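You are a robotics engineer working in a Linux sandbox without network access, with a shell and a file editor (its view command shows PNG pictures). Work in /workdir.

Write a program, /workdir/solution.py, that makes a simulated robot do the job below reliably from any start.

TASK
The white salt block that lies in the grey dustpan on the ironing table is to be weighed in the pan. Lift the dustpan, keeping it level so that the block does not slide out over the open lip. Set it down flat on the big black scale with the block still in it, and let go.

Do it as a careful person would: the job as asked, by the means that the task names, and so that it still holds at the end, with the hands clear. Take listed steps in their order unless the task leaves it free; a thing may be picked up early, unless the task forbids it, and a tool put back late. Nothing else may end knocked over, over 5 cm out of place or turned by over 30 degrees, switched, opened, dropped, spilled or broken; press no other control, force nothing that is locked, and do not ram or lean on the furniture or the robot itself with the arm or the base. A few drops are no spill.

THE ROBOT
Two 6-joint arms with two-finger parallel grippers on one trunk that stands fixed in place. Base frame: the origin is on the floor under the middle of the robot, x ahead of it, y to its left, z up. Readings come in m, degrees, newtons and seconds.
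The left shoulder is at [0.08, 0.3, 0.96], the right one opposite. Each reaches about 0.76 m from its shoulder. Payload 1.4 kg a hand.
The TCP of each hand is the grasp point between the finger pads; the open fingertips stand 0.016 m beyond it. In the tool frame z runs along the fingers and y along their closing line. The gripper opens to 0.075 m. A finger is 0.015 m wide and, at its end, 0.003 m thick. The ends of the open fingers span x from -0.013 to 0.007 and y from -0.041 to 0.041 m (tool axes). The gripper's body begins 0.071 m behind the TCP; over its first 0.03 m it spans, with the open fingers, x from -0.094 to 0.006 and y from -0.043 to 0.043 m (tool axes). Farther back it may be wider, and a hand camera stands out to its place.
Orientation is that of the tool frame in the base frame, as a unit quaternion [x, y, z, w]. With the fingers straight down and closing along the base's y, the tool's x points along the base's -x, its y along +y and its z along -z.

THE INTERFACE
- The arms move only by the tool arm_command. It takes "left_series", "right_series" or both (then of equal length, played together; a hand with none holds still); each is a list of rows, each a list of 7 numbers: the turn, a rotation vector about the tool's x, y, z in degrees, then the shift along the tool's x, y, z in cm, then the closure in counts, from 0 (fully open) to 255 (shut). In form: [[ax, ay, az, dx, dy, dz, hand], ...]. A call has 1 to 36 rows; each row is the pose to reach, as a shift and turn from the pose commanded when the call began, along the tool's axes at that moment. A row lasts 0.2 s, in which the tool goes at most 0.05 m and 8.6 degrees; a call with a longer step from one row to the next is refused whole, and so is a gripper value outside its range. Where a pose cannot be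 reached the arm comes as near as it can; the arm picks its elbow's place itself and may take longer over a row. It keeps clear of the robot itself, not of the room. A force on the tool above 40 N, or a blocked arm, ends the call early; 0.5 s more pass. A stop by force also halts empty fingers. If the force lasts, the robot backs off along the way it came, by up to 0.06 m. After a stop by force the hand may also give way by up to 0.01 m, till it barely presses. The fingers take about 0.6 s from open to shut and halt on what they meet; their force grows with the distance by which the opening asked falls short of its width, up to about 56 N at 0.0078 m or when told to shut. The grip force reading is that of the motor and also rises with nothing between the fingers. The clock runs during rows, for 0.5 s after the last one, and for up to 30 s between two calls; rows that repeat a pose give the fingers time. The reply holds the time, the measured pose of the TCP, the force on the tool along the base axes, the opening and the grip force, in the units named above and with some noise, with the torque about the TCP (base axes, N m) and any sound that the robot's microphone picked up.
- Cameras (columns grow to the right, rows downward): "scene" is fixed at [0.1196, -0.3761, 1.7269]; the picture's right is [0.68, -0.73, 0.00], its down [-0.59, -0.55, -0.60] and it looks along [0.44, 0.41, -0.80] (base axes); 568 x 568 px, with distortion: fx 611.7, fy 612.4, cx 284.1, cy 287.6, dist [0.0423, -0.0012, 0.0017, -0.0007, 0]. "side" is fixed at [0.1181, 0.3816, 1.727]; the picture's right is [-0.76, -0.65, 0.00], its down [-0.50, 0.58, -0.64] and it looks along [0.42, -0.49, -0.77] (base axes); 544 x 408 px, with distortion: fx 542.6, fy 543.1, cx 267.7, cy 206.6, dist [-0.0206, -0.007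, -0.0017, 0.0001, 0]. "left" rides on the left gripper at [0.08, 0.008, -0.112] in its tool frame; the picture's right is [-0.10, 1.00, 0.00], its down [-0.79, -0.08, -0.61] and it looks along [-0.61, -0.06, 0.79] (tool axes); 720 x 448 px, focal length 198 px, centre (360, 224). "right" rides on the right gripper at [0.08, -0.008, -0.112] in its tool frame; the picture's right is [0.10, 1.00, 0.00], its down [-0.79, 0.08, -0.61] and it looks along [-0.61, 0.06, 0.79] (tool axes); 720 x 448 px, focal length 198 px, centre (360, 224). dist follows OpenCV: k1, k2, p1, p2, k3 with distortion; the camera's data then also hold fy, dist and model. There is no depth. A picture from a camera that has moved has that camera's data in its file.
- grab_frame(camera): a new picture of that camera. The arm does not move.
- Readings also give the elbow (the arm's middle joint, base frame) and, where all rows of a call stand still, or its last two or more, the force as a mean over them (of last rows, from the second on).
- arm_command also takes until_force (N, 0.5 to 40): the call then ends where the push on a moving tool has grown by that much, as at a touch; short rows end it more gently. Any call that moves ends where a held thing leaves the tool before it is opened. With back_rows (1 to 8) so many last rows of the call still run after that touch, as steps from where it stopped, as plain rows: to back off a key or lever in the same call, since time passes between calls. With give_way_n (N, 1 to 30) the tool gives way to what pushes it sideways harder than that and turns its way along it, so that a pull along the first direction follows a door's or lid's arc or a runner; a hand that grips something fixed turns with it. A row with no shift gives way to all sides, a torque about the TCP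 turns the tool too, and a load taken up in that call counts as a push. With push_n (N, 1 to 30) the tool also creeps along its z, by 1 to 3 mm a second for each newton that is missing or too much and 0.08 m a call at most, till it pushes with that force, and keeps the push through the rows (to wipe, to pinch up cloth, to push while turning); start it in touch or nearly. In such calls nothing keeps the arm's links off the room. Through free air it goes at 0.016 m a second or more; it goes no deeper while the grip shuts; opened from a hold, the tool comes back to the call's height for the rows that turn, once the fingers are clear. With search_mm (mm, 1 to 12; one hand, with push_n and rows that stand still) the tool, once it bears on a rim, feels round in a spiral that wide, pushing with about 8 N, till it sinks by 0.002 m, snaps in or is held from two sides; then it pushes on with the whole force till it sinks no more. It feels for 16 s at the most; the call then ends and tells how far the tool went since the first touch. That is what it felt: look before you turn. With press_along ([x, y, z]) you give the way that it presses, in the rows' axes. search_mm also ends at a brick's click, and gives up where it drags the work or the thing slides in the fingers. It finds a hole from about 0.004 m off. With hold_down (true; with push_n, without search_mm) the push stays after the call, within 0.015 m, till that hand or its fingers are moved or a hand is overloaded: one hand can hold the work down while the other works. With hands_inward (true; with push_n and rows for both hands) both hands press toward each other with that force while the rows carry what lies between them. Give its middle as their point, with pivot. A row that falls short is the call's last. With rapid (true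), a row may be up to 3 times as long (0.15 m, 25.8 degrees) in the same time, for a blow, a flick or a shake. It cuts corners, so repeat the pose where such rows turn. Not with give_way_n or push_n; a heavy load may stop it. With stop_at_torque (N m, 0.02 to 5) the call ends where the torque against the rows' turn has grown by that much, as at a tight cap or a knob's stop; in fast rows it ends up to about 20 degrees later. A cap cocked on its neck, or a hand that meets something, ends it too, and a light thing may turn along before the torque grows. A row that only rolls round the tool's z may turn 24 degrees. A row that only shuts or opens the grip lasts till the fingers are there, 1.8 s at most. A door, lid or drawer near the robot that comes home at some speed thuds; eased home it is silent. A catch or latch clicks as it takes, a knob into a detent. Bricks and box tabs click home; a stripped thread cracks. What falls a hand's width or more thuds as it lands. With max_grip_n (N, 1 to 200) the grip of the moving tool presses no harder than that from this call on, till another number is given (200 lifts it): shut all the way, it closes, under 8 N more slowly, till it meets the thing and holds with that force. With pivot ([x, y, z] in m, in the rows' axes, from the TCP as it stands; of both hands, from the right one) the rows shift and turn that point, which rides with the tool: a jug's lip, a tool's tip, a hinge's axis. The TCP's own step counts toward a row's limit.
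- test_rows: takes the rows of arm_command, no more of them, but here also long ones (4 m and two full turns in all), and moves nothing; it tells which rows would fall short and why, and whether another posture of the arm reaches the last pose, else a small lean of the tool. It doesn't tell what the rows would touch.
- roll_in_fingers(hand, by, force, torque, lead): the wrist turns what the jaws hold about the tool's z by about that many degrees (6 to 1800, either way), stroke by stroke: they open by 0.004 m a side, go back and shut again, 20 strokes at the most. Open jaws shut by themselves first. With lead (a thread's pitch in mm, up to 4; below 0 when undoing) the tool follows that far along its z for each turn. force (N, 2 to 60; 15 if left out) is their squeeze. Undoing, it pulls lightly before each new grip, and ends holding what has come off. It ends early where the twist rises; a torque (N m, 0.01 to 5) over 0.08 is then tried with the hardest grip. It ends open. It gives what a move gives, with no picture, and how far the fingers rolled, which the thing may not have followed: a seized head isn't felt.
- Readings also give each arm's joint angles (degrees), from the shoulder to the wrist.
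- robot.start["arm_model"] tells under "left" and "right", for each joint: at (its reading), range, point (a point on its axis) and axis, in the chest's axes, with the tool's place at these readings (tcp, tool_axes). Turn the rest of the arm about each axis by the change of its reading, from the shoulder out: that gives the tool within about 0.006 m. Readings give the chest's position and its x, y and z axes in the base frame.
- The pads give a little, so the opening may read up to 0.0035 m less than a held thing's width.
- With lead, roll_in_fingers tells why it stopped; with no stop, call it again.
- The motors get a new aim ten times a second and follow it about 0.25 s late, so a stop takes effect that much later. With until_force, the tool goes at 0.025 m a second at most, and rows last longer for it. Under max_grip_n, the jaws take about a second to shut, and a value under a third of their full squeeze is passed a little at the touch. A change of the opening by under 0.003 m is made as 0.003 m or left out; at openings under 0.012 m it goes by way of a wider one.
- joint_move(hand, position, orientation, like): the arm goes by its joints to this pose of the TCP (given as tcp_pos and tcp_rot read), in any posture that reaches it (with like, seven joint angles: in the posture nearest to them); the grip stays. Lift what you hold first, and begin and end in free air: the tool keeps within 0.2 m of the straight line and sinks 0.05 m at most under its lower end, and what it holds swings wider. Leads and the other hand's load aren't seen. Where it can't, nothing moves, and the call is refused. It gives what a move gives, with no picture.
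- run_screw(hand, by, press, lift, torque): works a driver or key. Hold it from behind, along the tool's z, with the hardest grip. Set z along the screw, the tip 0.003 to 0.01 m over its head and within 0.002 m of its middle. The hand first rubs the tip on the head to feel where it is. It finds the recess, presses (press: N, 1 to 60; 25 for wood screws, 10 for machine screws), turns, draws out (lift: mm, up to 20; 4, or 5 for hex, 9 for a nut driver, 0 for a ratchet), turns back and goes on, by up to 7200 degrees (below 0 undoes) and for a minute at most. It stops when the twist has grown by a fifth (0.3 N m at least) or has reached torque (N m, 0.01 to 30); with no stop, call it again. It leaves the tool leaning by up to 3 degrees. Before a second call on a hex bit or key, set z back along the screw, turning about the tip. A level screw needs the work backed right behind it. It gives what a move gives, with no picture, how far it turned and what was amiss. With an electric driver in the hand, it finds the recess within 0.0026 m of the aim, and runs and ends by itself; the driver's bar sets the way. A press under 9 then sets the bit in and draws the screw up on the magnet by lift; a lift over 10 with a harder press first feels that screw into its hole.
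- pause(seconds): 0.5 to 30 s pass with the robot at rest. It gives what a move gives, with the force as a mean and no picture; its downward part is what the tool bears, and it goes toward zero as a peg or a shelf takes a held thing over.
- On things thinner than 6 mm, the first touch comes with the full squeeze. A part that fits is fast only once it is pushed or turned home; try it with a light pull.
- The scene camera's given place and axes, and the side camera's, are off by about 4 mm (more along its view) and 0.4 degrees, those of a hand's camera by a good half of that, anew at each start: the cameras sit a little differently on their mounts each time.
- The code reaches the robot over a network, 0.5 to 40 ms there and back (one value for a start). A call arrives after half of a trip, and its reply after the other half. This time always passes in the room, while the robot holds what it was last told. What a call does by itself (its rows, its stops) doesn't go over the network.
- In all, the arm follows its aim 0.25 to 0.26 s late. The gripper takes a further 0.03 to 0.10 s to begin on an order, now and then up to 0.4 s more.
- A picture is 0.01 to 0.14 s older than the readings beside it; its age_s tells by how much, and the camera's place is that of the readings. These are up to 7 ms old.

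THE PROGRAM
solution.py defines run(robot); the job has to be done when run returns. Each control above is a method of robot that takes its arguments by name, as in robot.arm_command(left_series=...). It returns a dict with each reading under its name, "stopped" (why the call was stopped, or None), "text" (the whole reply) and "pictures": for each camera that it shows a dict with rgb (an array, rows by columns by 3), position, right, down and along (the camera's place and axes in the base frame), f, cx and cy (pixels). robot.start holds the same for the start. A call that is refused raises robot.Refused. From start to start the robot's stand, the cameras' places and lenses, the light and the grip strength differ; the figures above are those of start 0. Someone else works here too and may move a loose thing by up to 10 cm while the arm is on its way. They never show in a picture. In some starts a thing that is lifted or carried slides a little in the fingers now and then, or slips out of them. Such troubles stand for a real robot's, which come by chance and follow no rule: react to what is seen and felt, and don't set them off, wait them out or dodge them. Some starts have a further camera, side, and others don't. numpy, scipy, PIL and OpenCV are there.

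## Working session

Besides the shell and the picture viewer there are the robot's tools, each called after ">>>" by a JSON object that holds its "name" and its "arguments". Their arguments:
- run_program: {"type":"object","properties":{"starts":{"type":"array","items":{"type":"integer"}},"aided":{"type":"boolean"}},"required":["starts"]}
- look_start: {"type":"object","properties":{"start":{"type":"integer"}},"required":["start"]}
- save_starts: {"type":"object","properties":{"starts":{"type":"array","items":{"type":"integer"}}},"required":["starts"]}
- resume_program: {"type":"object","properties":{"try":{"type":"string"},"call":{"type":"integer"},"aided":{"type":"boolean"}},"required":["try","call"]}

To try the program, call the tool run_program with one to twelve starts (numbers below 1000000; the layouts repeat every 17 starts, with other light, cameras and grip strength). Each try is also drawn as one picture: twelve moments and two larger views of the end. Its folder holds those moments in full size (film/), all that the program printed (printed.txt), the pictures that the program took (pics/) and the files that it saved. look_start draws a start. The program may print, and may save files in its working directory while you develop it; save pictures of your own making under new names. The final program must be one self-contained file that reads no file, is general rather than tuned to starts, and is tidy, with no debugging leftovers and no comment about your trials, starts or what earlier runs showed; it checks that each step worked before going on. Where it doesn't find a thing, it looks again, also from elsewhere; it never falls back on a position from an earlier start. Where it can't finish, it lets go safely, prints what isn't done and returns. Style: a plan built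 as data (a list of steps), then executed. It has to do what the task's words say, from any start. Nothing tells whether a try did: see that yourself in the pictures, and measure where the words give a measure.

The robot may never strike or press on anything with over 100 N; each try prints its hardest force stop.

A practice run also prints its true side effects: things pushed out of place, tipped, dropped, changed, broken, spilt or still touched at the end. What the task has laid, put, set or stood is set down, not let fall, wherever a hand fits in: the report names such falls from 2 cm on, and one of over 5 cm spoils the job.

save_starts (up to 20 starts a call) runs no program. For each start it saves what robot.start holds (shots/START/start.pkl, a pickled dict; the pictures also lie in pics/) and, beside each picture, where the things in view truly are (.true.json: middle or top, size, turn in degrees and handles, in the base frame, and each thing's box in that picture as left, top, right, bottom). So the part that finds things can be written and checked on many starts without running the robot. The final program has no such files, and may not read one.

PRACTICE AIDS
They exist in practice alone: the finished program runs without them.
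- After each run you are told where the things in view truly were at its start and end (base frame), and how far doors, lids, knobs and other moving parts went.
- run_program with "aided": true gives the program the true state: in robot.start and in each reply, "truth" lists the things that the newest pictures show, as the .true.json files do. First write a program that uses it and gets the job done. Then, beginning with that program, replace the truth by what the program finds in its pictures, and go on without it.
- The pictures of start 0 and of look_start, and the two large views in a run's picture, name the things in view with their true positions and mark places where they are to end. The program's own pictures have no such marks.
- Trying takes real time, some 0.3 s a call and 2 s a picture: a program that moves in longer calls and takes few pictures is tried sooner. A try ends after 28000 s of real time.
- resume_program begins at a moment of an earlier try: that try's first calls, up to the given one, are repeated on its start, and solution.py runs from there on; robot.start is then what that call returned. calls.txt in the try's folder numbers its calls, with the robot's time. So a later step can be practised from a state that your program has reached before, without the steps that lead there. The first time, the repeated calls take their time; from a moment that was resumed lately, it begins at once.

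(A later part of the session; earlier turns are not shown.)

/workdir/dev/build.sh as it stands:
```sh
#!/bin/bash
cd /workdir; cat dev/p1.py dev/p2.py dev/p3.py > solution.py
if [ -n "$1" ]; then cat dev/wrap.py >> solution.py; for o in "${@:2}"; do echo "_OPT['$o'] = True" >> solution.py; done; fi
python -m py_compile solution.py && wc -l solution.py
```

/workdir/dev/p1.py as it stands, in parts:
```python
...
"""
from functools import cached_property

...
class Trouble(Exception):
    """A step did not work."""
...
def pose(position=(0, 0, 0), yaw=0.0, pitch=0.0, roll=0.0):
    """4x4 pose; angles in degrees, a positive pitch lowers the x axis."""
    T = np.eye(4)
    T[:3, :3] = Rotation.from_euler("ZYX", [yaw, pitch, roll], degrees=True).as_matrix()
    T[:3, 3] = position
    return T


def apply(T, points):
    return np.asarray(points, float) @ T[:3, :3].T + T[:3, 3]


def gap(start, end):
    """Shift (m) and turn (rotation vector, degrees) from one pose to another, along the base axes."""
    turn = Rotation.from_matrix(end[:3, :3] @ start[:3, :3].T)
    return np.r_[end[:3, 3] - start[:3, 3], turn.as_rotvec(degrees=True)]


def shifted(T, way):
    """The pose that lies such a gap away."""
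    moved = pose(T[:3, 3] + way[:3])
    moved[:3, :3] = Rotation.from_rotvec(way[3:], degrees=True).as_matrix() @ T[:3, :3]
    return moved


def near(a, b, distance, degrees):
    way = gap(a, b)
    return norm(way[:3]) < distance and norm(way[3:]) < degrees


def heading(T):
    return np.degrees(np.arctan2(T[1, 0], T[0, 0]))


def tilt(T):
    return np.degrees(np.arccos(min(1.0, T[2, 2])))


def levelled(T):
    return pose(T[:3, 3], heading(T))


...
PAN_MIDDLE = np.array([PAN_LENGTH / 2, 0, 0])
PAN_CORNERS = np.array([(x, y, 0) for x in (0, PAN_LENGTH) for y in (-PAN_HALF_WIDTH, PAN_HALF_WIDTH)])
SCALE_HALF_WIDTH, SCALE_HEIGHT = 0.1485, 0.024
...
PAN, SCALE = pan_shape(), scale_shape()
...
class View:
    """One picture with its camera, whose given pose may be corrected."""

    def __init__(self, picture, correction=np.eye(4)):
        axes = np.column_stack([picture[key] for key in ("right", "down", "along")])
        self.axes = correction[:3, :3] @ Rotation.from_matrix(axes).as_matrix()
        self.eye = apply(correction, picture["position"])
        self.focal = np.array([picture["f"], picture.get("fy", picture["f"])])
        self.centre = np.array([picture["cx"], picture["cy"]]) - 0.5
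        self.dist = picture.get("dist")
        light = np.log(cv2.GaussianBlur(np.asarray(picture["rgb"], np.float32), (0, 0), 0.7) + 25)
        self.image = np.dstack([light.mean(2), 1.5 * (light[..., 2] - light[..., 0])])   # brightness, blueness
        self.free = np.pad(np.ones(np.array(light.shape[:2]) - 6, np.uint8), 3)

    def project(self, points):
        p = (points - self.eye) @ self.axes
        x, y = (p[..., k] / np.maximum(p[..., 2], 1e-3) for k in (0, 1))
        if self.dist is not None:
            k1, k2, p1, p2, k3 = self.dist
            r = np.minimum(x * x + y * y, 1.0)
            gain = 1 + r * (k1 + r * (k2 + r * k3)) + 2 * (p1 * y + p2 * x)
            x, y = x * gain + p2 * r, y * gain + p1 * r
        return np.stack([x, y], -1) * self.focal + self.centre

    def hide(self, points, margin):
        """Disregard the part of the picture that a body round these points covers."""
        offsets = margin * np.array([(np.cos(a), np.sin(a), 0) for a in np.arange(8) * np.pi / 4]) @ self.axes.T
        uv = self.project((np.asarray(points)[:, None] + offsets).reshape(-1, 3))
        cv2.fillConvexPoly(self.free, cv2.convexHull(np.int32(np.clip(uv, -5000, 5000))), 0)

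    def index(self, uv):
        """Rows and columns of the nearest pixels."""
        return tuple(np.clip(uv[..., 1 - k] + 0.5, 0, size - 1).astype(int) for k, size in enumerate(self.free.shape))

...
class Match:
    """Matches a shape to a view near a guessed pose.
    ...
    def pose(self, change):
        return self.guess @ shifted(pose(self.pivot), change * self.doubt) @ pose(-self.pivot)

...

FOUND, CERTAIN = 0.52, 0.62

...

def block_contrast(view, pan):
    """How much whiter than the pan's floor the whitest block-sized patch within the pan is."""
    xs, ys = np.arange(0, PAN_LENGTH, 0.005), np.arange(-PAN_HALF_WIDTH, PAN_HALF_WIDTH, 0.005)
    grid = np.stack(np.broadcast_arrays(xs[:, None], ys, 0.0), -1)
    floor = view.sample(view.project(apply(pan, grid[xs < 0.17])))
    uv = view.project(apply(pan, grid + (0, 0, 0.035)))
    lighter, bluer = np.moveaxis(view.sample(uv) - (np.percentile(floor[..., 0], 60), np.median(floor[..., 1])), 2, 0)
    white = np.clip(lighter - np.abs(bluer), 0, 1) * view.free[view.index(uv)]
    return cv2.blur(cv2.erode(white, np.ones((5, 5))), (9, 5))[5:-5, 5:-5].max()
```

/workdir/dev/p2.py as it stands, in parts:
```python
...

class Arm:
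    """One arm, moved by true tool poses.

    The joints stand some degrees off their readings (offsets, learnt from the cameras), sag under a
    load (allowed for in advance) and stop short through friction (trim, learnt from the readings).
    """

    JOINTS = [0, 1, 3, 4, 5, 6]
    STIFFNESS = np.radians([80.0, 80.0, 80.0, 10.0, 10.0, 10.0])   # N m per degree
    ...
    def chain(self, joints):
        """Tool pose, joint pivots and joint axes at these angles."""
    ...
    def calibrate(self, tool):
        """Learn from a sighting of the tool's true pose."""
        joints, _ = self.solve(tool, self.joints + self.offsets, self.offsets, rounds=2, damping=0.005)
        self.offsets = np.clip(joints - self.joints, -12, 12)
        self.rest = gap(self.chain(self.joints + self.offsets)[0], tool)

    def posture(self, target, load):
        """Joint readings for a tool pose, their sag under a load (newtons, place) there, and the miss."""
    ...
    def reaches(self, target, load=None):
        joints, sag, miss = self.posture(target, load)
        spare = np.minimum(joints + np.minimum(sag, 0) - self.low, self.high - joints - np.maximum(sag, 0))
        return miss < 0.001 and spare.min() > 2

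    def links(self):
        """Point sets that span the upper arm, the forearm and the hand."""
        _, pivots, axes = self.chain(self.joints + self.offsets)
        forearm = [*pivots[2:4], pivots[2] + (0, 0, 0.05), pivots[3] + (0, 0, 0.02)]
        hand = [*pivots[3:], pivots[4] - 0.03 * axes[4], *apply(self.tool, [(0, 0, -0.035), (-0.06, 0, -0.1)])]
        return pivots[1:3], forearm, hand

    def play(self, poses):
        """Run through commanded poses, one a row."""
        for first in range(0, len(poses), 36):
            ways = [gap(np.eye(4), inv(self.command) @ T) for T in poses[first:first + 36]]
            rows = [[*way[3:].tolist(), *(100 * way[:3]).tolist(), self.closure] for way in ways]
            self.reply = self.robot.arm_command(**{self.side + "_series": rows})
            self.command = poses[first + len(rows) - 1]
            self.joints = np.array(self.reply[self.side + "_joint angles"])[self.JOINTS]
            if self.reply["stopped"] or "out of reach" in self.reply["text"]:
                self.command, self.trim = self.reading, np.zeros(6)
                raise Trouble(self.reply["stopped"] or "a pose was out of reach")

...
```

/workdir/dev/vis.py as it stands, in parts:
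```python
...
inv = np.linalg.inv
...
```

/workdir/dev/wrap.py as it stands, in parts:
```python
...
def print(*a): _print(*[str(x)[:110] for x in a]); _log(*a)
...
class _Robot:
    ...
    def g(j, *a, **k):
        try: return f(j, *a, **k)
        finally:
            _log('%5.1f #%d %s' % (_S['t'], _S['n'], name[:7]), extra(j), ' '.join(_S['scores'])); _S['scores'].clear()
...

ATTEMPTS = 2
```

```bash
cd /workdir; mkdir -p dev/v1; cp dev/p?.py dev/v1/; python - <<'E'
import re
p=open('dev/p1.py').read()
old=p[p.index('    def __init__(self, picture, correction'):p.index('        self.focal = ')]
p=p.replace(old,'''    def __init__(self, picture, correction=np.eye(4)):
        axes = np.column_stack([picture[key] for key in ("right", "down", "along")])
        self.eye, self.axes = picture["position"], Rotation.from_matrix(axes).as_matrix()
        self.correct(correction)
''')
p=p.replace('''    def project(self, points):
        p = (points''','''    def correct(self, correction):
        self.eye, self.axes = apply(correction, self.eye), correction[:3, :3] @ self.axes

    def project(self, points):
        p = (points''')
old=p[p.index('FOUND, CERTAIN ='):p.index('def block_contrast')]
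p=p.replace(old,'''LIKELY, FOUND, CERTAIN = 0.42, 0.52, 0.62       # scores of a match


def within(guess, *doubts):
    return [(guess, doubt) for doubt in doubts]


def locate(views, shape, searches, pivot=(0, 0, 0), least=FOUND):
    """The pose on which the views agree, from ever wider searches (guess, doubt); None if no view shows it."""
    results = [(0.0, np.eye(4))] * len(views)
    for guess, doubt in searches:
        for k, view in enumerate(views):
            score, T = Match(view, shape, guess, doubt, pivot).best()
            if score > results[k][0] + 0.04:
                results[k] = score, T
        top, best = max(results, key=lambda result: result[0])
        if top > CERTAIN:
            break
    ways = [gap(best, T) for score, T in results if score > max(least, top - 0.2) and near(best, T, 0.03, 6)]
    return shifted(best, np.mean(ways, 0)) if ways else None


''')
open('dev/p1.py','w').write(p)

p=open('dev/p2.py').read()
p=p[:p.index('    def play(self, poses):')]+'''    def command_for(self, target, load=None):
        """The pose to command so that the tool truly comes to the target."""
        self.aim, sag, _ = self.posture(target, load)
        return self.chain(np.clip(self.aim + sag + self.trim, self.low, self.high))[0]

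    def note(self, reply, command):
        """Take in the reply to a command."""
        self.reply, self.command = reply, command
        self.joints = np.array(reply[self.side + "_joint angles"])[self.JOINTS]
        if reply["stopped"] or "out of reach" in reply["text"]:
            self.command, self.trim = self.reading, np.zeros(6)
            raise Trouble(reply["stopped"] or "a pose was out of reach")

    def play(self, poses):
        """Run through commanded poses, one a row."""
        for first in range(0, len(poses), 36):
            part = poses[first:first + 36]
            ways = [gap(np.eye(4), inv(self.command) @ T) for T in part]
            rows = [[*way[3:].tolist(), *(100 * way[:3]).tolist(), self.closure] for way in ways]
            self.note(self.robot.arm_command(**{self.side + "_series": rows}), part[-1])

    def move(self, target, step=0.03):
        """Bring the empty hand straight to a tool pose."""
        self.play(eased(self.command, self.command_for(target), step))

    def bear(self, target, load):
        """Bring a load to a tool pose in free air.

        It goes by short joint moves: at the end of rows, the sag under the load can pass for a blocked arm.
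        """
        start = self.command
        way = gap(start, self.command_for(target, load))
        count = int(1 + extent(way) / 0.02)
        for k in range(1, count + 1):
            T = shifted(start, way * k / count)
            self.note(self.robot.joint_move(hand=self.side, position=T[:3, 3].tolist(),
                                            orientation=Rotation.from_matrix(T[:3, :3]).as_quat().tolist(),
                                            like=list(self.reply[self.side + "_joint angles"])), T)

    def land(self, target, load):
        """Ease a load down to a tool pose where something bears it, and hand its weight over."""
        touching = self.command_for(target, load)
        self.trim = np.zeros(6)
        self.play(eased(self.command, touching, 0.007) + eased(touching, self.command_for(target), 0.009))
        self.relax()

    def relax(self):
        """Ease the command to where the tool is, so that the arm neither bears nor presses."""
        self.trim = np.zeros(6)
        self.play(eased(self.command, self.reading, 0.009))

    def learn_lag(self, gain):
        """Add what the last move fell short by to the moves that follow."""
        self.trim = np.clip(self.trim + gain * (self.aim - self.joints), -6, 6)

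    def grip(self, closure):
        self.closure = closure
        self.play([self.command] * 4)
'''
p=p.replace('''class Arm:''','''def extent(way):
    """The length of a gap in m, where a degree counts as 5 mm."""
    return max(norm(way[:3]), norm(way[3:]) / 200)


def eased(start, end, step):
    """Poses along the straight way, at most a step (m) apart, easing in and out."""
    way = gap(start, end)
    count = int(1 + 1.6 * extent(way) / step)
    return [shifted(start, way * (1 - np.cos(np.pi * k / count)) / 2) for k in range(1, count + 1)]


class Arm:''')
open('dev/p2.py','w').write(p)
E
cat > dev/p3.py <<'E'


# ---------------------------------------------------------------- the job

def hand_pose(position, lean, yaw=0.0):
    """Tool pose with the fingers closing sideways, leaning ahead from straight down."""
    return pose(position, yaw, -lean) @ np.diag([-1.0, 1, -1, 1])


# Tool poses in the pan's frame. The grip is deep and close to the pan, so that the handle's tail lies
# under the palm and the load cannot turn the pan in the fingers.
GRASP = hand_pose((-0.025, 0, 0.029), 52)
ABOVE = hand_pose((-0.045, 0, 0.095), 52)
CLEAR = hand_pose((-0.06, 0, 0.085), 52), hand_pose((-0.095, 0, 0.14), 52)
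HOVERS = [hand_pose((-0.07, 0, z), lean) for z, lean in ((0.18, 35), (0.16, 45), (0.14, 55), (0.12, 62))]

WEIGHT, CENTRE_OF_MASS = 6.6, (0.075, 0, 0.025)     # N, and its place in the pan
HANDLE_WIDTH = (0.016, 0.029)
BLOCK_CONTRAST = 0.14
CLEARANCE, NOSE_UP = 0.018, 1.5                     # of the carried pan over the scale's top
LEG = 0.05                                          # carried between two looks
SPOT = pose((-0.014, 0, 0))                         # for the pan's middle on the scale, short of the display
FLAT = 3.0                                          # a pan that rests with less tilt (degrees) lies flat

# Doubts: how far a thing may be from where it is expected (x, y, z in m; roll, pitch, yaw in degrees).
TABLE_AREA = pose((0.5, 0, 0.89))
PAN_ANYWHERE = (0.2, 0.4, 0.03, 2, 2, 30)
PAN_STILL, PAN_MOVED = (0.012, 0.012, 0.004, 1, 1, 2), (0.11, 0.11, 0.005, 1, 1, 25)
PAN_LET_GO = (0.07, 0.07, 0.016, 12, 8, 20)
PAN_CARRIED = (0.015, 0.015, 0.012, 3, 3, 3), (0.04, 0.04, 0.02, 8, 10, 10)
SCALE_ANYWHERE = (0.2, 0.4, 0.002, 0.7, 0.7, 35)
SCALE_STILL, SCALE_MOVED = (0.012, 0.012, 0.002, 0.7, 0.7, 2), (0.11, 0.11, 0.002, 0.7, 0.7, 25)
FROM_LOOKOUT = (0.13, 0.17, 0.04, 6, 12, 20)
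HAND_UNKNOWN = (0.035, 0.03, 0.03, 9, 15, 9), (0.06, 0.06, 0.06, 12, 20, 12)
HAND_KNOWN = (0.008, 0.008, 0.008, 3, 3, 3), (0.02, 0.02, 0.02, 6, 10, 6)


def middle(pan):
    return pan @ pose(PAN_MIDDLE)


def flat_at(T, height):
    return pose((*T[:2, 3], height), heading(T))


class Job:
    """What is known of the scene, and the steps of the work."""

    def __init__(self, robot):
        self.robot = robot
        self.arms = [Arm(robot, side) for side in ("left", "right")]
        self.arm = self.arms[0]         # the one at work
        self.cameras = {name: np.eye(4) for name in ("scene", "side") if name in robot.start["pictures"]}
        self.pan = self.scale = self.taken_from = None
        self.table = None               # its height
        self.held = None                # the pan in the tool's frame, while it is gripped

    # -------- looking

    def picture(self, camera):
        return self.robot.grab_frame(camera=camera)["pictures"][camera]

    def room_views(self):
        views = [View(self.picture(name), correction) for name, correction in self.cameras.items()]
        for link in (link for arm in self.arms for link in arm.links()):
            for view in views:
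                view.hide(link, 0.05)
        return views

    def hand_view(self, arm):
        return View(self.picture(arm.side), arm.tool @ inv(arm.reading))

    def vantages(self):
        """Room views, and for as long as more are asked for, views from the hands held over the table."""
        yield self.room_views(), None
        for arm in self.arms:
            arm.move(hand_pose((0.3, 0.3 * arm.outward, 1.02), 10))
            for y, yaw in ((0.22, 0), (0.0, -20)):
                arm.move(hand_pose((0.37, y * arm.outward, 1.1), 35, yaw * arm.outward))
                yield [self.hand_view(arm)], arm
            self.park(arm)
            yield self.room_views(), None

    @staticmethod
    def spot_from_hand(views, arm, shape, centre):
        """Seek a thing that lies flat ahead of a hand; its seeming tilt is the hand's own error."""
        tcp = arm.tool[:3, 3]
        seen = locate(views, shape, within(pose((0.55, tcp[1], 0.9) - centre), FROM_LOOKOUT), centre, CERTAIN)
        if seen is None:
            return None
        correction = shifted(pose(tcp), gap(seen, levelled(seen))) @ pose(-tcp)
        views[0].correct(correction)
        return correction @ seen

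    def find_pan(self, views):
        """The pan at rest: on the table, on the scale or leaning on its edge."""
        searches = within(TABLE_AREA @ pose(-PAN_MIDDLE), PAN_ANYWHERE)
        if self.pan is not None:
            searches = within(flat_at(self.pan, self.table + SCALE_HEIGHT / 2), PAN_LET_GO) + searches
        pan = locate(views, PAN, searches, PAN_MIDDLE)
        if pan is None or tilt(pan) > FLAT:
            return pan
        pan = levelled(middle(pan)) @ pose(-PAN_MIDDLE)
        if self.pan is None:
            self.align_cameras(views, pan)
        return pan

    def align_cameras(self, views, pan):
        """Shift the room cameras so that they agree on where the pan is."""
        for name, view in zip(self.cameras, views):
            own = locate([view], PAN, within(pan, (0.02, 0.02, 0.02, 1, 1, 2)), PAN_MIDDLE)
            if own is not None:
                self.cameras[name] = pose(gap(middle(own), middle(pan))[:3])
                view.correct(self.cameras[name])

    def find_scale(self, views):
        """The scale, of which the pan may cover much."""
        for view in views:
            view.hide(apply(self.pan, PAN.points), 0.004)
        if self.scale is not None:
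            scale = locate(views, SCALE, within(self.scale, SCALE_STILL, SCALE_MOVED), least=LIKELY)
            if scale is not None or self.held is not None:
                return scale
        return locate(views, SCALE, within(flat_at(TABLE_AREA, self.table + SCALE_HEIGHT), SCALE_ANYWHERE))

    def pan_in_hand(self, doubts):
        """The pan's pose in the tool's frame, by the hand camera."""
        tool = self.arm.tool
        seen = locate([self.hand_view(self.arm)], PAN, within(self.pan, *doubts), apply(inv(self.pan), tool[:3, 3]))
        return None if seen is None else inv(tool) @ seen

    def sight_handle(self, doubts):
        """Learn where the empty hand truly stands to the pan."""
        seen = self.pan_in_hand(doubts)
        if seen is None:
            raise Trouble("the hand camera does not show the pan where it was")
        self.arm.calibrate(self.pan @ inv(seen))

    def confirm_pan(self):
        pan = locate(self.room_views(), PAN, within(self.pan, PAN_STILL, PAN_MOVED), PAN_MIDDLE)
        if pan is not None and not near(pan, self.pan, 0.015, 4):
            self.pan = pan
            raise Trouble("the pan has been moved")

    def watch_load(self):
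        """Learn how the gripped pan sits in the fingers and in the room, and where the scale is now."""
        self.pan = self.arm.tool @ self.held
        if not self.gripping():
            raise Trouble("the handle is not between the fingers")
        held = self.pan_in_hand(HAND_KNOWN)
        if held is not None:
            self.held, self.pan = held, self.arm.tool @ held
        views = self.room_views()
        pan = locate(views, PAN, within(self.pan, *PAN_CARRIED), PAN_MIDDLE)
        if pan is not None:
            self.pan = pan
            self.arm.calibrate(pan @ inv(self.held))
        scale = self.find_scale(views)
        if scale is not None:
            self.scale = flat_at(scale, self.table + SCALE_HEIGHT)

    # -------- judging

    def gripping(self):
        return self.held is not None and HANDLE_WIDTH[0] < self.arm.width < HANDLE_WIDTH[1]

    def check_hold(self):
        if not near(inv(self.held), GRASP, 0.016, 14):
            raise Trouble("the handle has slid too far in the fingers")

    def is_afloat(self):
        lowest = apply(self.pan, PAN_CORNERS)[:, 2].min() - self.scale[2, 3]
        return lowest > CLEARANCE / 2 and tilt(self.pan) < 6

    def is_over_scale(self):
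        return np.all(np.abs(apply(inv(self.scale) @ self.pan, CENTRE_OF_MASS)[:2]) < SCALE_HALF_WIDTH - 0.04)

    def rests_on_scale(self):
        return self.is_over_scale() and tilt(self.pan) < FLAT and abs(gap(self.scale, middle(self.pan))[2]) < 0.016

    # -------- moving

    def park(self, arm):
        """Draw a hand back beside the trunk, out of the cameras' way."""
        parked = hand_pose((0.17, 0.45 * arm.outward, 0.98), 0, 50 * arm.outward)
        if not near(arm.tool, parked, 0.05, 15):
            arm.trim = np.zeros(6)
            arm.move(hand_pose((0.29, 0.31 * arm.outward, 1.0), 0), 0.04)
            arm.move(parked, 0.04)

    def hover(self, arm):
        return next((self.pan @ hover for hover in HOVERS if arm.reaches(self.pan @ hover)), None)

    def load(self):
        return WEIGHT, apply(self.held, CENTRE_OF_MASS)

    def afloat(self, pan):
        """The pose in which the pan is carried over this place."""
        return flat_at(pan, self.scale[2, 3] + CLEARANCE) @ pose(pitch=-NOSE_UP)

    def steer(self, pan):
        """Move the gripped pan toward a pose and see where it has got to."""
        self.arm.bear(pan @ inv(self.held), self.load())
        self.arm.learn_lag(0.7)
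        self.watch_load()
        self.check_hold()

    def landing(self):
        """The place on the scale, as central and square as may be, where the arm can set the pan and leave it."""
        outward = self.arm.outward
        choices = sorted(product((0, 0.015, 0.03, 0.05), (0, 0.015, 0.03, 0.05, 0.08), range(0, 30, 5)),
                         key=lambda choice: np.dot(choice, (1.5, 1, 0.0015)))
        for back, aside, yaw in choices:
            pan = self.scale @ SPOT @ pose((-back, outward * aside, 0), -outward * yaw) @ pose(-PAN_MIDDLE)
            if self.arm.reaches(self.afloat(pan) @ inv(self.held), self.load()) and self.arm.reaches(pan @ CLEAR[0]):
                return pan
        raise Trouble("the scale is out of reach")

    # -------- the steps

    def clear_view(self):
        for arm in self.arms:
            self.park(arm)

    def survey(self):
        pan = scale = None
        block = False
        for views, arm in self.vantages():
            seen = self.find_pan(views) if arm is None else self.spot_from_hand(views, arm, PAN, PAN_MIDDLE)
            if seen is not None:
                block = block or any(block_contrast(view, seen) > BLOCK_CONTRAST for view in views)
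            if pan is None and seen is not None:
                pan = self.pan = seen
                self.table = self.table or middle(pan)[2, 3]
            if scale is None and pan is not None:
                scale = self.find_scale(views) if arm is None else self.spot_from_hand(views, arm, SCALE, np.zeros(3))
            if block and scale is not None:
                break
        self.clear_view()
        if pan is None or scale is None:
            raise Trouble("the %s is not to be seen" % ("pan" if pan is None else "scale"))
        if not block:
            raise Trouble("the block is not to be seen in the pan")
        self.scale = flat_at(scale, self.table + SCALE_HEIGHT)

    def approach(self):
        arms = sorted(self.arms, key=lambda arm: -arm.outward * self.pan[1, 3])
        arms = [arm for arm in arms if arm.reaches(self.pan @ GRASP) and self.hover(arm) is not None]
        if not arms:
            raise Trouble("the handle is out of reach")
        arm = self.arm = arms[0]
        arm.move(hand_pose((0.29, 0.31 * arm.outward, 1.02), 10), 0.04)
        for target, doubts in ((self.hover(arm), HAND_UNKNOWN), (self.pan @ ABOVE, HAND_KNOWN)):
            arm.move(target)
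            self.confirm_pan()
            self.sight_handle(doubts)
        if not near(arm.tool, self.pan @ ABOVE, 0.025, 8):
            raise Trouble("the hand is not over the handle")

    def straddle(self):
        for _ in range(5):
            self.arm.move(self.pan @ GRASP, 0.015)
            self.arm.learn_lag(0.8)
            self.sight_handle(HAND_KNOWN)
            way = gap(GRASP, inv(self.pan) @ self.arm.tool)
            if np.all(np.abs(way) < (0.003, 0.005, 0.003, 3, 3, 3)):
                return
        if not near(self.arm.tool, self.pan @ GRASP, 0.008, 5):
            raise Trouble("the fingers do not come to their place on the handle")

    def grip(self):
        self.arm.grip(255)
        self.held, self.taken_from = inv(self.arm.tool) @ self.pan, self.pan
        self.watch_load()
        self.check_hold()

    def lift(self):
        self.arm.trim = np.zeros(6)
        self.steer(self.pan @ pose((0, 0, 0.012), pitch=-NOSE_UP))
        for _ in range(6):
            self.steer(self.afloat(self.taken_from))
            if self.is_afloat():
                return
        raise Trouble("the pan does not come up level")

    def carry(self):
        for _ in range(25):
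            way = gap(levelled(self.pan), self.landing()) * [1, 1, 0, 0, 0, 1]
            if norm(way[:2]) < 0.012 and abs(way[5]) < 4:
                return
            share = LEG / max(LEG, extent(way)) if self.is_afloat() else 0
            self.steer(self.afloat(shifted(levelled(self.pan), share * way)))
        raise Trouble("the pan does not get to the scale")

    def set_down(self):
        for _ in range(2):
            self.arm.land(flat_at(self.pan, self.scale[2, 3]) @ inv(self.held), self.load())
            self.watch_load()
            if self.rests_on_scale():
                return
        raise Trouble("the pan does not come to lie flat")

    def put_back(self):
        """Put down a pan that is still held: on the scale if it is over it, else where it came from."""
        if not self.gripping():
            return
        self.pan = self.arm.tool @ self.held
        place = flat_at(self.pan, self.scale[2, 3]) if self.is_over_scale() else self.taken_from
        if norm(gap(self.pan, place)[:2]) > 0.02:
            for over in (self.pan, place):
                self.arm.bear(self.afloat(over) @ inv(self.held), self.load())
        self.pan = place
        self.arm.land(place @ inv(self.held), self.load())

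    def unload(self):
        if self.arm.closure:
            self.arm.relax()

    def let_go(self):
        self.held = None
        self.arm.grip(0)
        if self.arm.width < 0.06:
            raise Trouble("the hand has not opened")

    def withdraw(self):
        """Take the open hand back and up, off the handle."""
        tool = self.arm.tool
        if self.pan is not None and near(tool, self.pan @ GRASP, 0.15, 40):
            for clear, step in zip(CLEAR, (0.015, 0.03)):
                self.arm.move(tool @ inv(GRASP) @ clear, step)

    def check_result(self):
        self.survey()
        if not self.rests_on_scale():
            raise Trouble("the pan does not lie flat on the scale")
        if not near(middle(self.pan), self.scale @ SPOT, 0.035, 18):
            raise Trouble("the pan does not lie in the middle of the scale")


PLAN = [
    ("take the arms out of the view", Job.clear_view),
    ("find the pan, the block and the scale", Job.survey),
    ("bring a hand over the handle", Job.approach),
    ("put the fingers round the handle", Job.straddle),
    ("grip the handle", Job.grip),
    ("lift the pan", Job.lift),
    ("carry the pan over the scale", Job.carry),
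    ("set the pan down", Job.set_down),
    ("let go", Job.let_go),
    ("draw the hand back", Job.withdraw),
    ("take the hands clear", Job.clear_view),
    ("confirm the result", Job.check_result),
]
RECOVERY = [
    ("put the pan down", Job.put_back),
    ("take the load off the arm", Job.unload),
    ("let go", Job.let_go),
    ("draw the hand back", Job.withdraw),
    ("take the hands clear", Job.clear_view),
]
ATTEMPTS = 6


def perform(job, name, step):
    """Carry out a step and tell whether it worked."""
    try:
        step(job)
    except (Trouble, job.robot.Refused) as trouble:
        print(f"Could not {name}: {trouble}.")
        return False
    return True


def run(robot):
    job = Job(robot)
    for _ in range(ATTEMPTS):
        if all(perform(job, name, step) for name, step in PLAN):
            print("Done: the pan lies flat on the scale with the block in it, and the hands are clear.")
            return
        for name, step in RECOVERY:
            perform(job, name, step)
    print("Not done: the pan with the block in it has not been seen lying flat in the middle of the scale.")
E
sed -i 's/^from functools import cached_property/from functools import cached_property\nfrom itertools import product/' dev/p1.py
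sed -i 's/^ATTEMPTS = 2/ATTEMPTS = 3/' dev/wrap.py
cat > dev/sum.sh <<'E'
#!/bin/bash
# compact view of a dev log: sum.sh RUN START [grep pattern]
grep -E "${3:-.}" /workdir/runs/$1_start$2/log.txt | sed -E 's/  */ /g; s/\[ /[/g; s/ \]/]/g; s/\. / /g; s/\.\]/]/g; s/watch_l pan/W/; s/sight_h/H/; s/ w2[01]\.[0-9] g[0-9]+//; s/ off \[[^]]*\]//' | cut -c1-${4:-230}
E
chmod +x dev/sum.sh; dev/build.sh dev
```

```text
948 solution.py
```

>>> {"name": "run_program", "arguments": {"starts": [10,4,11], "aided": true}}

```text
start 10: the program ran to its end; ended at 80 s after 91 calls; force stops 0; side effects: none; picture: runs/016_start10/film.png
truly, at the start (base frame, m): dustpan middle [0.472, -0.22, 0.918], turned 0.0 degrees; bathroom scale pan top [0.502, 0.12, 0.91], turned 90.0 degrees; clothes peg middle [0.486, 0.401, 0.889], turned -89.0 degrees; salt block middle [0.51, -0.22, 0.912], turned 90.0 degrees; clothes peg jaw middle [0.495, 0.405, 0.889], turned to -0.0 degrees (shut 0.0, open 17.0); clothes peg middle [0.514, 0.399, 0.889], turned -92.0 degrees; clothes peg jaw middle [0.522, 0.402, 0.889], turned to -0.0 degrees (shut 0.0, open 17.0); clothes peg middle [0.543, 0.392, 0.889], turned -91.0 degrees; clothes peg middle [0.487, 0.485, 0.889], turned -88.0 degrees; clothes peg jaw middle [0.551, 0.395, 0.889], turned to -0.0 degrees (shut 0.0, open 17.0); clothes peg jaw middle [0.495, 0.489, 0.889], turned to -0.0 degrees (shut 0.0, open 17.0); bathroom scale middle [0.52, 0.12, 0.898], turned 90.0 degrees; clothes peg middle [0.57, 0.389, 0.889], turned -87.0 degrees; clothes peg middle [0.514, 0.483, 0.889], turned -93.0 degrees; peg box middle [0.558, 0.43, 0.9], turned -90.0 degrees; clothes peg jaw middle [0.523, 0.486, 0.889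], turned to -0.0 degrees (shut 0.0, open 17.0)
truly, at the end (base frame, m): dustpan middle [0.436, 0.12, 0.942], turned 0.0 degrees; bathroom scale pan top [0.502, 0.12, 0.91], turned 90.0 degrees; clothes peg middle [0.486, 0.401, 0.889], turned -89.0 degrees; clothes peg middle [0.487, 0.485, 0.889], turned -88.0 degrees; clothes peg jaw middle [0.495, 0.405, 0.889], turned to -0.0 degrees (shut 0.0, open 17.0); clothes peg jaw middle [0.495, 0.489, 0.889], turned to -0.0 degrees (shut 0.0, open 17.0); powder scale tare button middle [0.452, 0.625, 0.899], slid to -0.0 (shut 0.0, open 0.002); clothes peg middle [0.514, 0.399, 0.889], turned -92.0 degrees; clothes peg middle [0.514, 0.483, 0.889], turned -93.0 degrees; clothes peg jaw middle [0.522, 0.402, 0.889], turned to -0.0 degrees (shut 0.0, open 17.0); clothes peg jaw middle [0.523, 0.486, 0.889], turned to -0.0 degrees (shut 0.0, open 17.0); clothes peg middle [0.542, 0.48, 0.889], turned -92.0 degrees; clothes peg middle [0.543, 0.392, 0.889], turned -91.0 degrees; clothes peg jaw middle [0.551, 0.483, 0.889], turned to -0.0 degrees (shut 0.0, open 17.0); clothes peg jaw middle [0.551, 0.395, 0.889], turned to -0.0 degrees (shut 0.0, open 17.0); peg box middle [0.558, 0.43, 0.9], turned -90.0 degrees
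truly, parts that move: clothes peg jaw turns from 0 (shut) to 17 (open) degrees: -0 at the start, -0 to -0 on the way, -0 at the end; clothes peg jaw turns from 0 (shut) to 17 (open) degrees: -0 at the start, -0 to -0 on the way, -0 at the end; clothes peg jaw turns from 0 (shut) to 17 (open) degrees: -0 at the start, -0 to -0 on the way, -0 at the end; clothes peg jaw turns from 0 (shut) to 17 (open) degrees: -0 at the start, -0 to -0 on the way, -0 at the end; clothes peg jaw turns from 0 (shut) to 17 (open) degrees: -0 at the start, -0 to -0 on the way, -0 at the end; powder scale tare button slides from 0 (shut) to 2 (open) mm: -0 at the start, -0 to -0 on the way, -0 at the end; clothes peg jaw turns from 0 (shut) to 17 (open) degrees: -0 at the start, -0 to -0 on the way, -0 at the end; clothes peg jaw turns from 0 (shut) to 17 (open) degrees: -0 at the start, -0 to -0 on the way, -0 at the end
Done: the pan lies flat on the scale with the block in it, and the hands are clear.
cpu 26 time 80 calls 91

start 4: the program ran to its end; ended at 109 s after 128 calls; force stops 0; side effects: none; picture: runs/016_start4/film.png
truly, at the start (base frame, m): dustpan middle [0.472, -0.22, 0.918], turned 0.0 degrees; bathroom scale pan top [0.502, 0.12, 0.91], turned 90.0 degrees; clothes peg jaw middle [0.495, 0.405, 0.889], turned to -0.0 degrees (shut 0.0, open 17.0); salt block middle [0.51, -0.22, 0.912], turned 90.0 degrees; clothes peg middle [0.514, 0.399, 0.889], turned -92.0 degrees; clothes peg jaw middle [0.522, 0.402, 0.889], turned to -0.0 degrees (shut 0.0, open 17.0); clothes peg middle [0.543, 0.392, 0.889], turned -91.0 degrees; clothes peg jaw middle [0.551, 0.395, 0.889], turned to -0.0 degrees (shut 0.0, open 17.0); clothes peg jaw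 middle [0.495, 0.489, 0.889], turned to -0.0 degrees (shut 0.0, open 17.0); clothes peg middle [0.57, 0.389, 0.889], turned -87.0 degrees; clothes peg middle [0.514, 0.483, 0.889], turned -93.0 degrees; bathroom scale middle [0.52, 0.12, 0.898], turned 90.0 degrees; peg box middle [0.558, 0.43, 0.9], turned -90.0 degrees; clothes peg jaw middle [0.523, 0.486, 0.889], turned to -0.0 degrees (shut 0.0, open 17.0); clothes peg jaw middle [0.578, 0.393, 0.889], turned to -0.0 degrees (shut 0.0, open 17.0); clothes peg middle [0.542, 0.48, 0.889], turned -92.0 degrees
truly, at the end (base frame, m): dustpan middle [0.44, 0.124, 0.942], turned 0.0 degrees; bathroom scale pan top [0.502, 0.12, 0.91], turned 90.0 degrees; powder scale tare button middle [0.452, 0.625, 0.899], slid to -0.0 (shut 0.0, open 0.002); clothes peg jaw middle [0.495, 0.489, 0.889], turned to -0.0 degrees (shut 0.0, open 17.0); clothes peg jaw middle [0.495, 0.405, 0.889], turned to -0.0 degrees (shut 0.0, open 17.0); clothes peg middle [0.514, 0.483, 0.889], turned -93.0 degrees; clothes peg middle [0.514, 0.399, 0.889], turned -92.0 degrees; clothes peg jaw middle [0.523, 0.486, 0.889], turned to -0.0 degrees (shut 0.0, open 17.0); clothes peg jaw middle [0.522, 0.402, 0.889], turned to -0.0 degrees (shut 0.0, open 17.0); clothes peg middle [0.542, 0.48, 0.889], turned -92.0 degrees; clothes peg middle [0.543, 0.392, 0.889], turned -91.0 degrees; clothes peg jaw middle [0.551, 0.483, 0.889], turned to -0.0 degrees (shut 0.0, open 17.0); clothes peg jaw middle [0.551, 0.395, 0.889], turned to -0.0 degrees (shut 0.0, open 17.0); peg box middle [0.558, 0.43, 0.9], turned -90.0 degrees; clothes peg middle [0.57, 0.479, 0.889], turned -87.0 degrees; clothes peg middle [0.57, 0.389, 0.889], turned -87.0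 degrees
truly, parts that move: clothes peg jaw turns from 0 (shut) to 17 (open) degrees: -0 at the start, -0 to -0 on the way, -0 at the end; clothes peg jaw turns from 0 (shut) to 17 (open) degrees: -0 at the start, -0 to -0 on the way, -0 at the end; clothes peg jaw turns from 0 (shut) to 17 (open) degrees: -0 at the start, -0 to -0 on the way, -0 at the end; clothes peg jaw turns from 0 (shut) to 17 (open) degrees: -0 at the start, -0 to -0 on the way, -0 at the end; clothes peg jaw turns from 0 (shut) to 17 (open) degrees: -0 at the start, -0 to -0 on the way, -0 at the end; clothes peg jaw turns from 0 (shut) to 17 (open) degrees: -0 at the start, -0 to -0 on the way, -0 at the end; powder scale tare button slides from 0 (shut) to 2 (open) mm: -0 at the start, -0 to -0 on the way, -0 at the end; clothes peg jaw turns from 0 (shut) to 17 (open) degrees: -0 at the start, -0 to -0 on the way, -0 at the end
Could not carry the pan over the scale: stopped (right hand): the held thing left the tool; the commanded pose
Done: the pan lies flat on the scale with the block in it, and the hands are clear.
cpu 25 time 109 calls 128

start 11: the program ran to its end; ended at 84 s after 89 calls; force stops 0; side effects: none; picture: runs/016_start11/film.png
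truly, at the start (base frame, m): dustpan middle [0.472, -0.17, 0.918], turned 0.0 degrees; bathroom scale pan top [0.502, 0.17, 0.91], turned 90.0 degrees; clothes peg middle [0.486, 0.451, 0.889], turned -89.0 degrees; salt block middle [0.51, -0.17, 0.912], turned 90.0 degrees; clothes peg jaw middle [0.495, 0.455, 0.889], turned to -0.0 degrees (shut 0.0, open 17.0); bathroom scale middle [0.52, 0.17, 0.898], turned 90.0 degrees; clothes peg middle [0.514, 0.449, 0.889], turned -92.0 degrees; clothes peg jaw middle [0.522, 0.452, 0.889], turned to -0.0 degrees (shut 0.0, open 17.0); clothes peg middle [0.543, 0.442, 0.889], turned -91.0 degrees; clothes peg middle [0.57, 0.439, 0.889], turned -87.0 degrees; clothes peg jaw middle [0.578, 0.443, 0.889], turned to -0.0 degrees (shut 0.0, open 17.0); peg box middle [0.558, 0.48, 0.9], turned -90.0 degrees; clothes peg middle [0.598, 0.447, 0.889], turned -90.0 degrees; clothes peg jaw middle [0.606, 0.451, 0.889], turned to -0.0 degrees (shut 0.0, open 17.0); clothes peg middle [0.57, 0.529, 0.889], turned -87.0 degrees; clothes peg jaw middle [0.579, 0.533, 0.889], turned to -0.0 degrees (shut 0.0, open 17.0)
truly, at the end (base frame, m): dustpan middle [0.443, 0.173, 0.942], turned 1.0 degrees; bathroom scale pan top [0.502, 0.17, 0.91], turned 90.0 degrees; clothes peg middle [0.486, 0.451, 0.889], turned -89.0 degrees; clothes peg jaw middle [0.495, 0.455, 0.889], turned to -0.0 degrees (shut 0.0, open 17.0); clothes peg middle [0.514, 0.449, 0.889], turned -92.0 degrees; clothes peg jaw middle [0.522, 0.452, 0.889], turned to -0.0 degrees (shut 0.0, open 17.0); clothes peg middle [0.543, 0.442, 0.889], turned -91.0 degrees; peg box middle [0.558, 0.48, 0.9], turned -90.0 degrees; clothes peg middle [0.57, 0.439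, 0.889], turned -87.0 degrees; salt block middle [0.48, 0.173, 0.936], turned 90.0 degrees; clothes peg jaw middle [0.578, 0.443, 0.889], turned to -0.0 degrees (shut 0.0, open 17.0); clothes peg middle [0.57, 0.529, 0.889], turned -87.0 degrees; clothes peg jaw middle [0.579, 0.533, 0.889], turned to -0.0 degrees (shut 0.0, open 17.0); clothes peg middle [0.598, 0.447, 0.889], turned -90.0 degrees; clothes peg jaw middle [0.606, 0.451, 0.889], turned to -0.0 degrees (shut 0.0, open 17.0); clothes peg middle [0.597, 0.535, 0.889], turned -93.0 degrees
truly, parts that move: clothes peg jaw turns from 0 (shut) to 17 (open) degrees: -0 at the start, -0 to -0 on the way, -0 at the end; clothes peg jaw turns from 0 (shut) to 17 (open) degrees: -0 at the start, -0 to -0 on the way, -0 at the end; clothes peg jaw turns from 0 (shut) to 17 (open) degrees: -0 at the start, -0 to -0 on the way, -0 at the end; clothes peg jaw turns from 0 (shut) to 17 (open) degrees: -0 at the start, -0 to -0 on the way, -0 at the end; clothes peg jaw turns from 0 (shut) to 17 (open) degrees: -0 at the start, -0 to -0 on the way, -0 at the end; clothes peg jaw turns from 0 (shut) to 17 (open) degrees: -0 at the start, -0 to -0 on the way, -0 at the end; clothes peg jaw turns from 0 (shut) to 17 (open) degrees: -0 at the start, -0 to -0 on the way, -0 at the end; iron heat dial turns from 0 (shut) to 270 (open) degrees: 0 at the start, 0 to 0 on the way, 0 at the end
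Done: the pan lies flat on the scale with the block in it, and the hands are clear.
cpu 29 time 84 calls 89
```

```bash
cd /workdir; dev/sum.sh 016 10 'watch_l|survey' | sed 's/err [^]]*] //' | cut -c1-190; echo; dev/sum.sh 016 4 'watch_l|survey|!!' | sed 's/err [^]]*] //'| cut -c1-190 | head -12
```

```text
 8.1 #6 survey pan [431 -220 882][-0.2 0 0] scale [524 117 906][-0.2 0 0] | [472 -220 918] y0.0 t0 z[0.886, 0.95] | [520 120 898] y90.0 t0 z[0.886, 0.91] | blk [510 -220 912] y90.0 t0 z[0.88
 36.3 #25 W [431 -220 882][-0.2 -0.3 -0.2] hold [-0.6 -0.4 -1.6 -0.3 0.4 0.3] lead 2/52 F[2 2 -1] | [472 -220 918] y0.0 t0 z[0.886, 0.95] P73 P73 P80 S81 S83
 39.8 #32 W [428 -219 887][-0.4 0.4 0.3] hold [-0.6 0.8 -1.3 0.1 0.5 -0.3] lead 69/119 F[6 1 -8] | [469 -220 922] y0.0 t1 z[0.886, 0.957] P70 P78 P73 S80 S83
 41.9 #37 W [423 -221 919][-0.2 -0 1.1] hold [-0.3 0.8 -1.2 -0 0.4 -0.3] lead 75/123 F[3 1 -10] | [464 -222 952] y0.0 t1 z[0.919, 0.986] P71 P75 P79 S78 S84
 44.8 #43 W [417 -182 928][0.2 -1.6 0.4] hold [-0.5 0.7 -1.3 -0 0.3 -0.4] lead 69/117 F[-4 -6 -11] | [457 -181 963] y0.0 t2 z[0.926, 1.0] P71 P74 P82 S73 S85
 47.7 #49 W [414 -137 930][0.9 -1.7 -0.2] hold [-0.3 -0.6 -2.1 0.2 -0.9 0.1] lead 64/114 F[0 0 -8] | [453 -136 967] y1.0 t2 z[0.928, 1.006] P71 P67 P83 S73 S78
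 50.6 #55 W [409 -87 934][1.4 -2.7 0.3] hold [-0.3 -0.6 -1.9 0.2 -0.9 0.2] lead 60/108 F[-1 -4 -10] | [449 -85 970] y1.0 t3 z[0.93, 1.01] P71 P72 P85 S72 S77
 53.5 #61 W [407 -37 933][1.5 -2.8 0.1] hold [-0.3 -0.6 -1.9 0.2 -0.9 0.2] lead 56/104 F[1 -1 -9] | [447 -35 970] y2.0 t3 z[0.929, 1.01] P72 P74 P85 S72 S75
 56.5 #67 W [403 15 932][1.8 -2.7 0.1] hold [-0.4 -0.5 -2 0.2 -1 0.1] lead 54/102 F[-2 -8 -9] | [442 17 968] y2.0 t3 z[0.928, 1.008] P72 P73 P85 S67 S71
 59.4 #73 W [401 67 930][1.8 -2.6 0.1] hold [-0.5 -0.3 -2 0.1 -1 0.2] lead 54/101 F[-1 -11 -10] | [440 69 965] y2.0 t3 z[0.925, 1.006] P73 P69 P86 S70 S57
 62.4 #79 W [401 117 929][0.4 -2.3 -0] hold [-0.6 0.8 -1.3 0.1 0.3 -0.3] lead 54/99 F[-2 -12 -9] | [439 118 965] y1.0 t2 z[0.926, 1.003] P77 P70 P82 S76 S53
 67.6 #84 W [396 120 907][-0.1 -0.2 0.4] hold [-1.1 0.6 -1.3 0.1 0.7 -0.5] lead 1/57 F[0 -2 -1] | [436 120 942] y0.0 t0 z[0.91, 0.974] P71 P69 P70 S76 S69
 80.4 #91 survey pan [396 120 905][-0.1 0 0] scale [525 116 906][-0 0 0] | [436 120 942] y0.0 t0 z[0.91, 0.974] | [520 120 898] y90.0 t0 z[0.886, 0.91] | blk [474 120 936] y90.0 t0 z[0.913, 

 8.2 #6 survey pan [431 -217 885][0.2 0 0] scale [523 125 909][0.1 0 0] | [472 -220 918] y0.0 t0 z[0.886, 0.95] | [520 120 898] y90.0 t0 z[0.886, 0.91] | blk [510 -220 912] y90.0 t0 z[0.889,
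 28.9 #23 W [431 -218 885][0.3 0.2 -0.1] hold [0.8 2.3 -0.3 0.5 0.2 0.1] lead 3/10 F[0 0 1] | [472 -221 918] y0.0 t0 z[0.886, 0.95] P76 P76 P67 S80 S88
 33.2 #31 W [426 -218 888][0.2 0.5 -0.2] hold [0.1 2.6 -0.8 0.4 0.7 0.2] lead 76/80 F[1 0 -10] | [468 -222 919] y0.0 t0 z[0.886, 0.952] P72 P73 P68 S80 S88
 35.2 #36 W [430 -220 922][0.2 -1 0.1] hold [0.5 2.3 -0.4 0.3 0.4 0.3] lead 77/82 F[2 0 -6] | [470 -222 956] y0.0 t1 z[0.919, 0.992] P72 P72 P63 S80 S88
 38.1 #42 W [425 -174 930][0.6 -2 -0.1] hold [0.5 2.6 -0.5 0.3 0.4 0.3] lead 70/76 F[-3 -4 -8] | [464 -174 966] y1.0 t2 z[0.927, 1.006] P77 P78 P67 S80 S88
 41.0 #48 W [423 -126 930][0.9 -1.8 -0] hold [0.6 2.5 -0.3 0.3 0.4 0.3] lead 65/72 F[-3 -4 -8] | [461 -124 968] y1.0 t2 z[0.929, 1.007] P76 P80 P71 S76 S82
 !! call 50 stopped (right hand): the held thing left the tool; the commanded pose is now the measured one
 54.4 #58 survey pan [420 -98 900][-1.4 0.4 6.6] scale [523 126 909][0 0 0] | [461 -106 933] y-2.0 t7 z[0.886, 0.98] | [520 120 898] y90.0 t0 z[0.886, 0.91] | blk [498 -110 927] y88.0 t7 z[0
 71.7 #75 W [419 -98 900][-1.1 0 6.8] hold [0.1 2.6 -0 0.1 0.6 -0.4] lead 4/8 F[0 0 2] | [461 -107 933] y-1.0 t7 z[0.886, 0.979] P75 P75 P70 S72 S81
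 75.2 #82 W [418 -97 907][-1.1 0.1 6.9] hold [0.1 2 -0 0 -0.2 -0.4] lead 66/68 F[1 0 -10] | [460 -108 937] y-1.0 t7 z[0.89, 0.984] P75 P75 P70 S70 S82
 77.3 #87 W [419 -101 929][-1.7 -1.3 0.7] hold [0.1 2.5 -0.1 0.1 0.1 -0.2] lead 58/61 F[-4 -5 -8] | [460 -106 963] y-2.0 t2 z[0.925, 1.001] P74 P77 P69 S71 S82
 80.1 #93 W [415 -56 925][-0.6 -1.8 -0.6] hold [0.2 2.5 -0.1 -0 -0 -0.2] lead 57/64 F[-4 -7 -8] | [454 -56 963] y-1.0 t2 z[0.925, 1.0] P76 P77 P68 S72 S82
```

View /workdir/runs/016_start4/film.png

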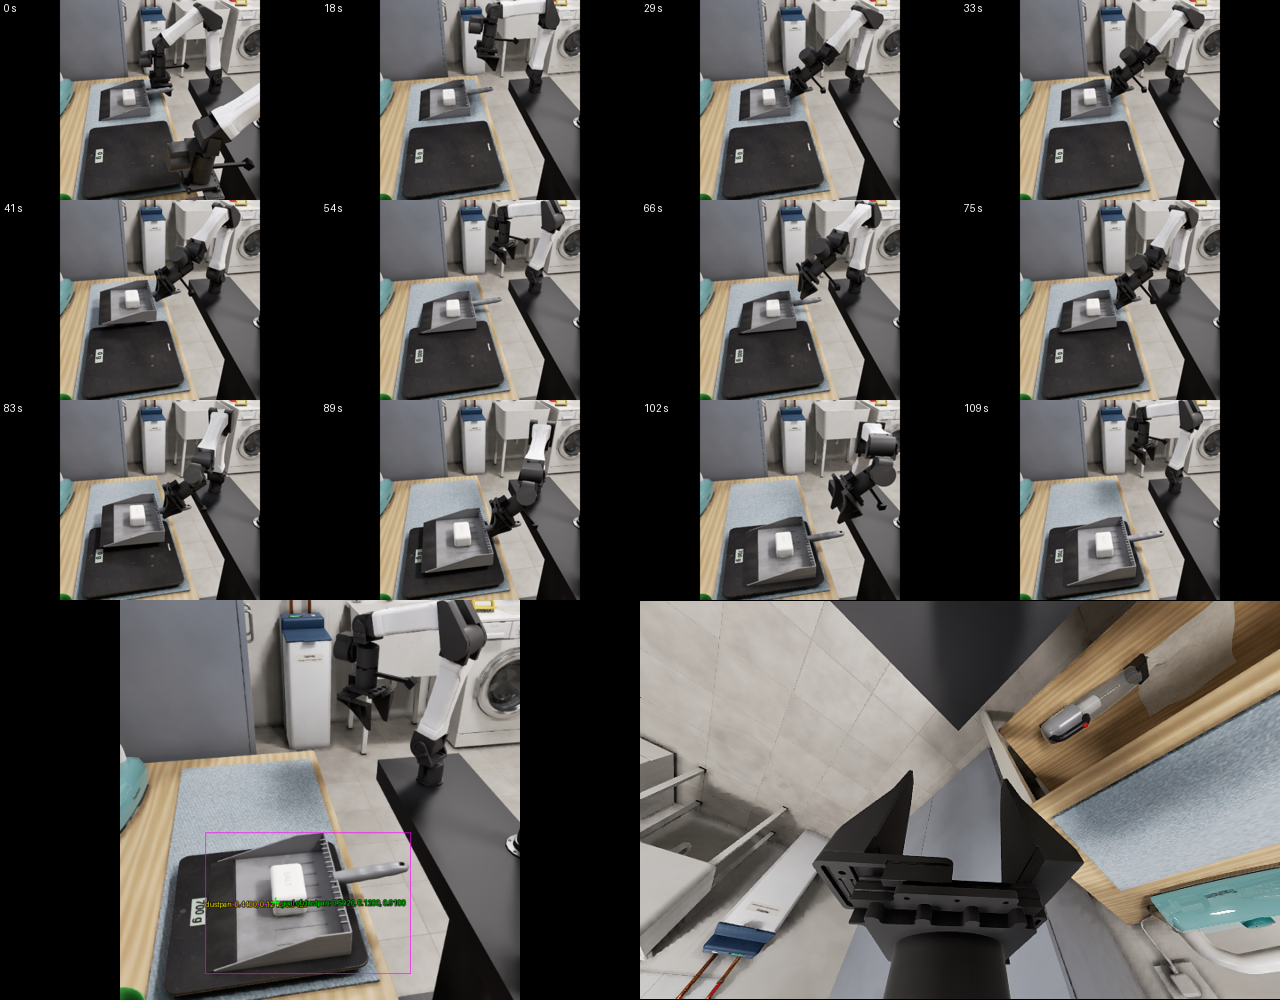

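```bash
cd /workdir; dev/build.sh dev noside
```

```text
949 solution.py
```

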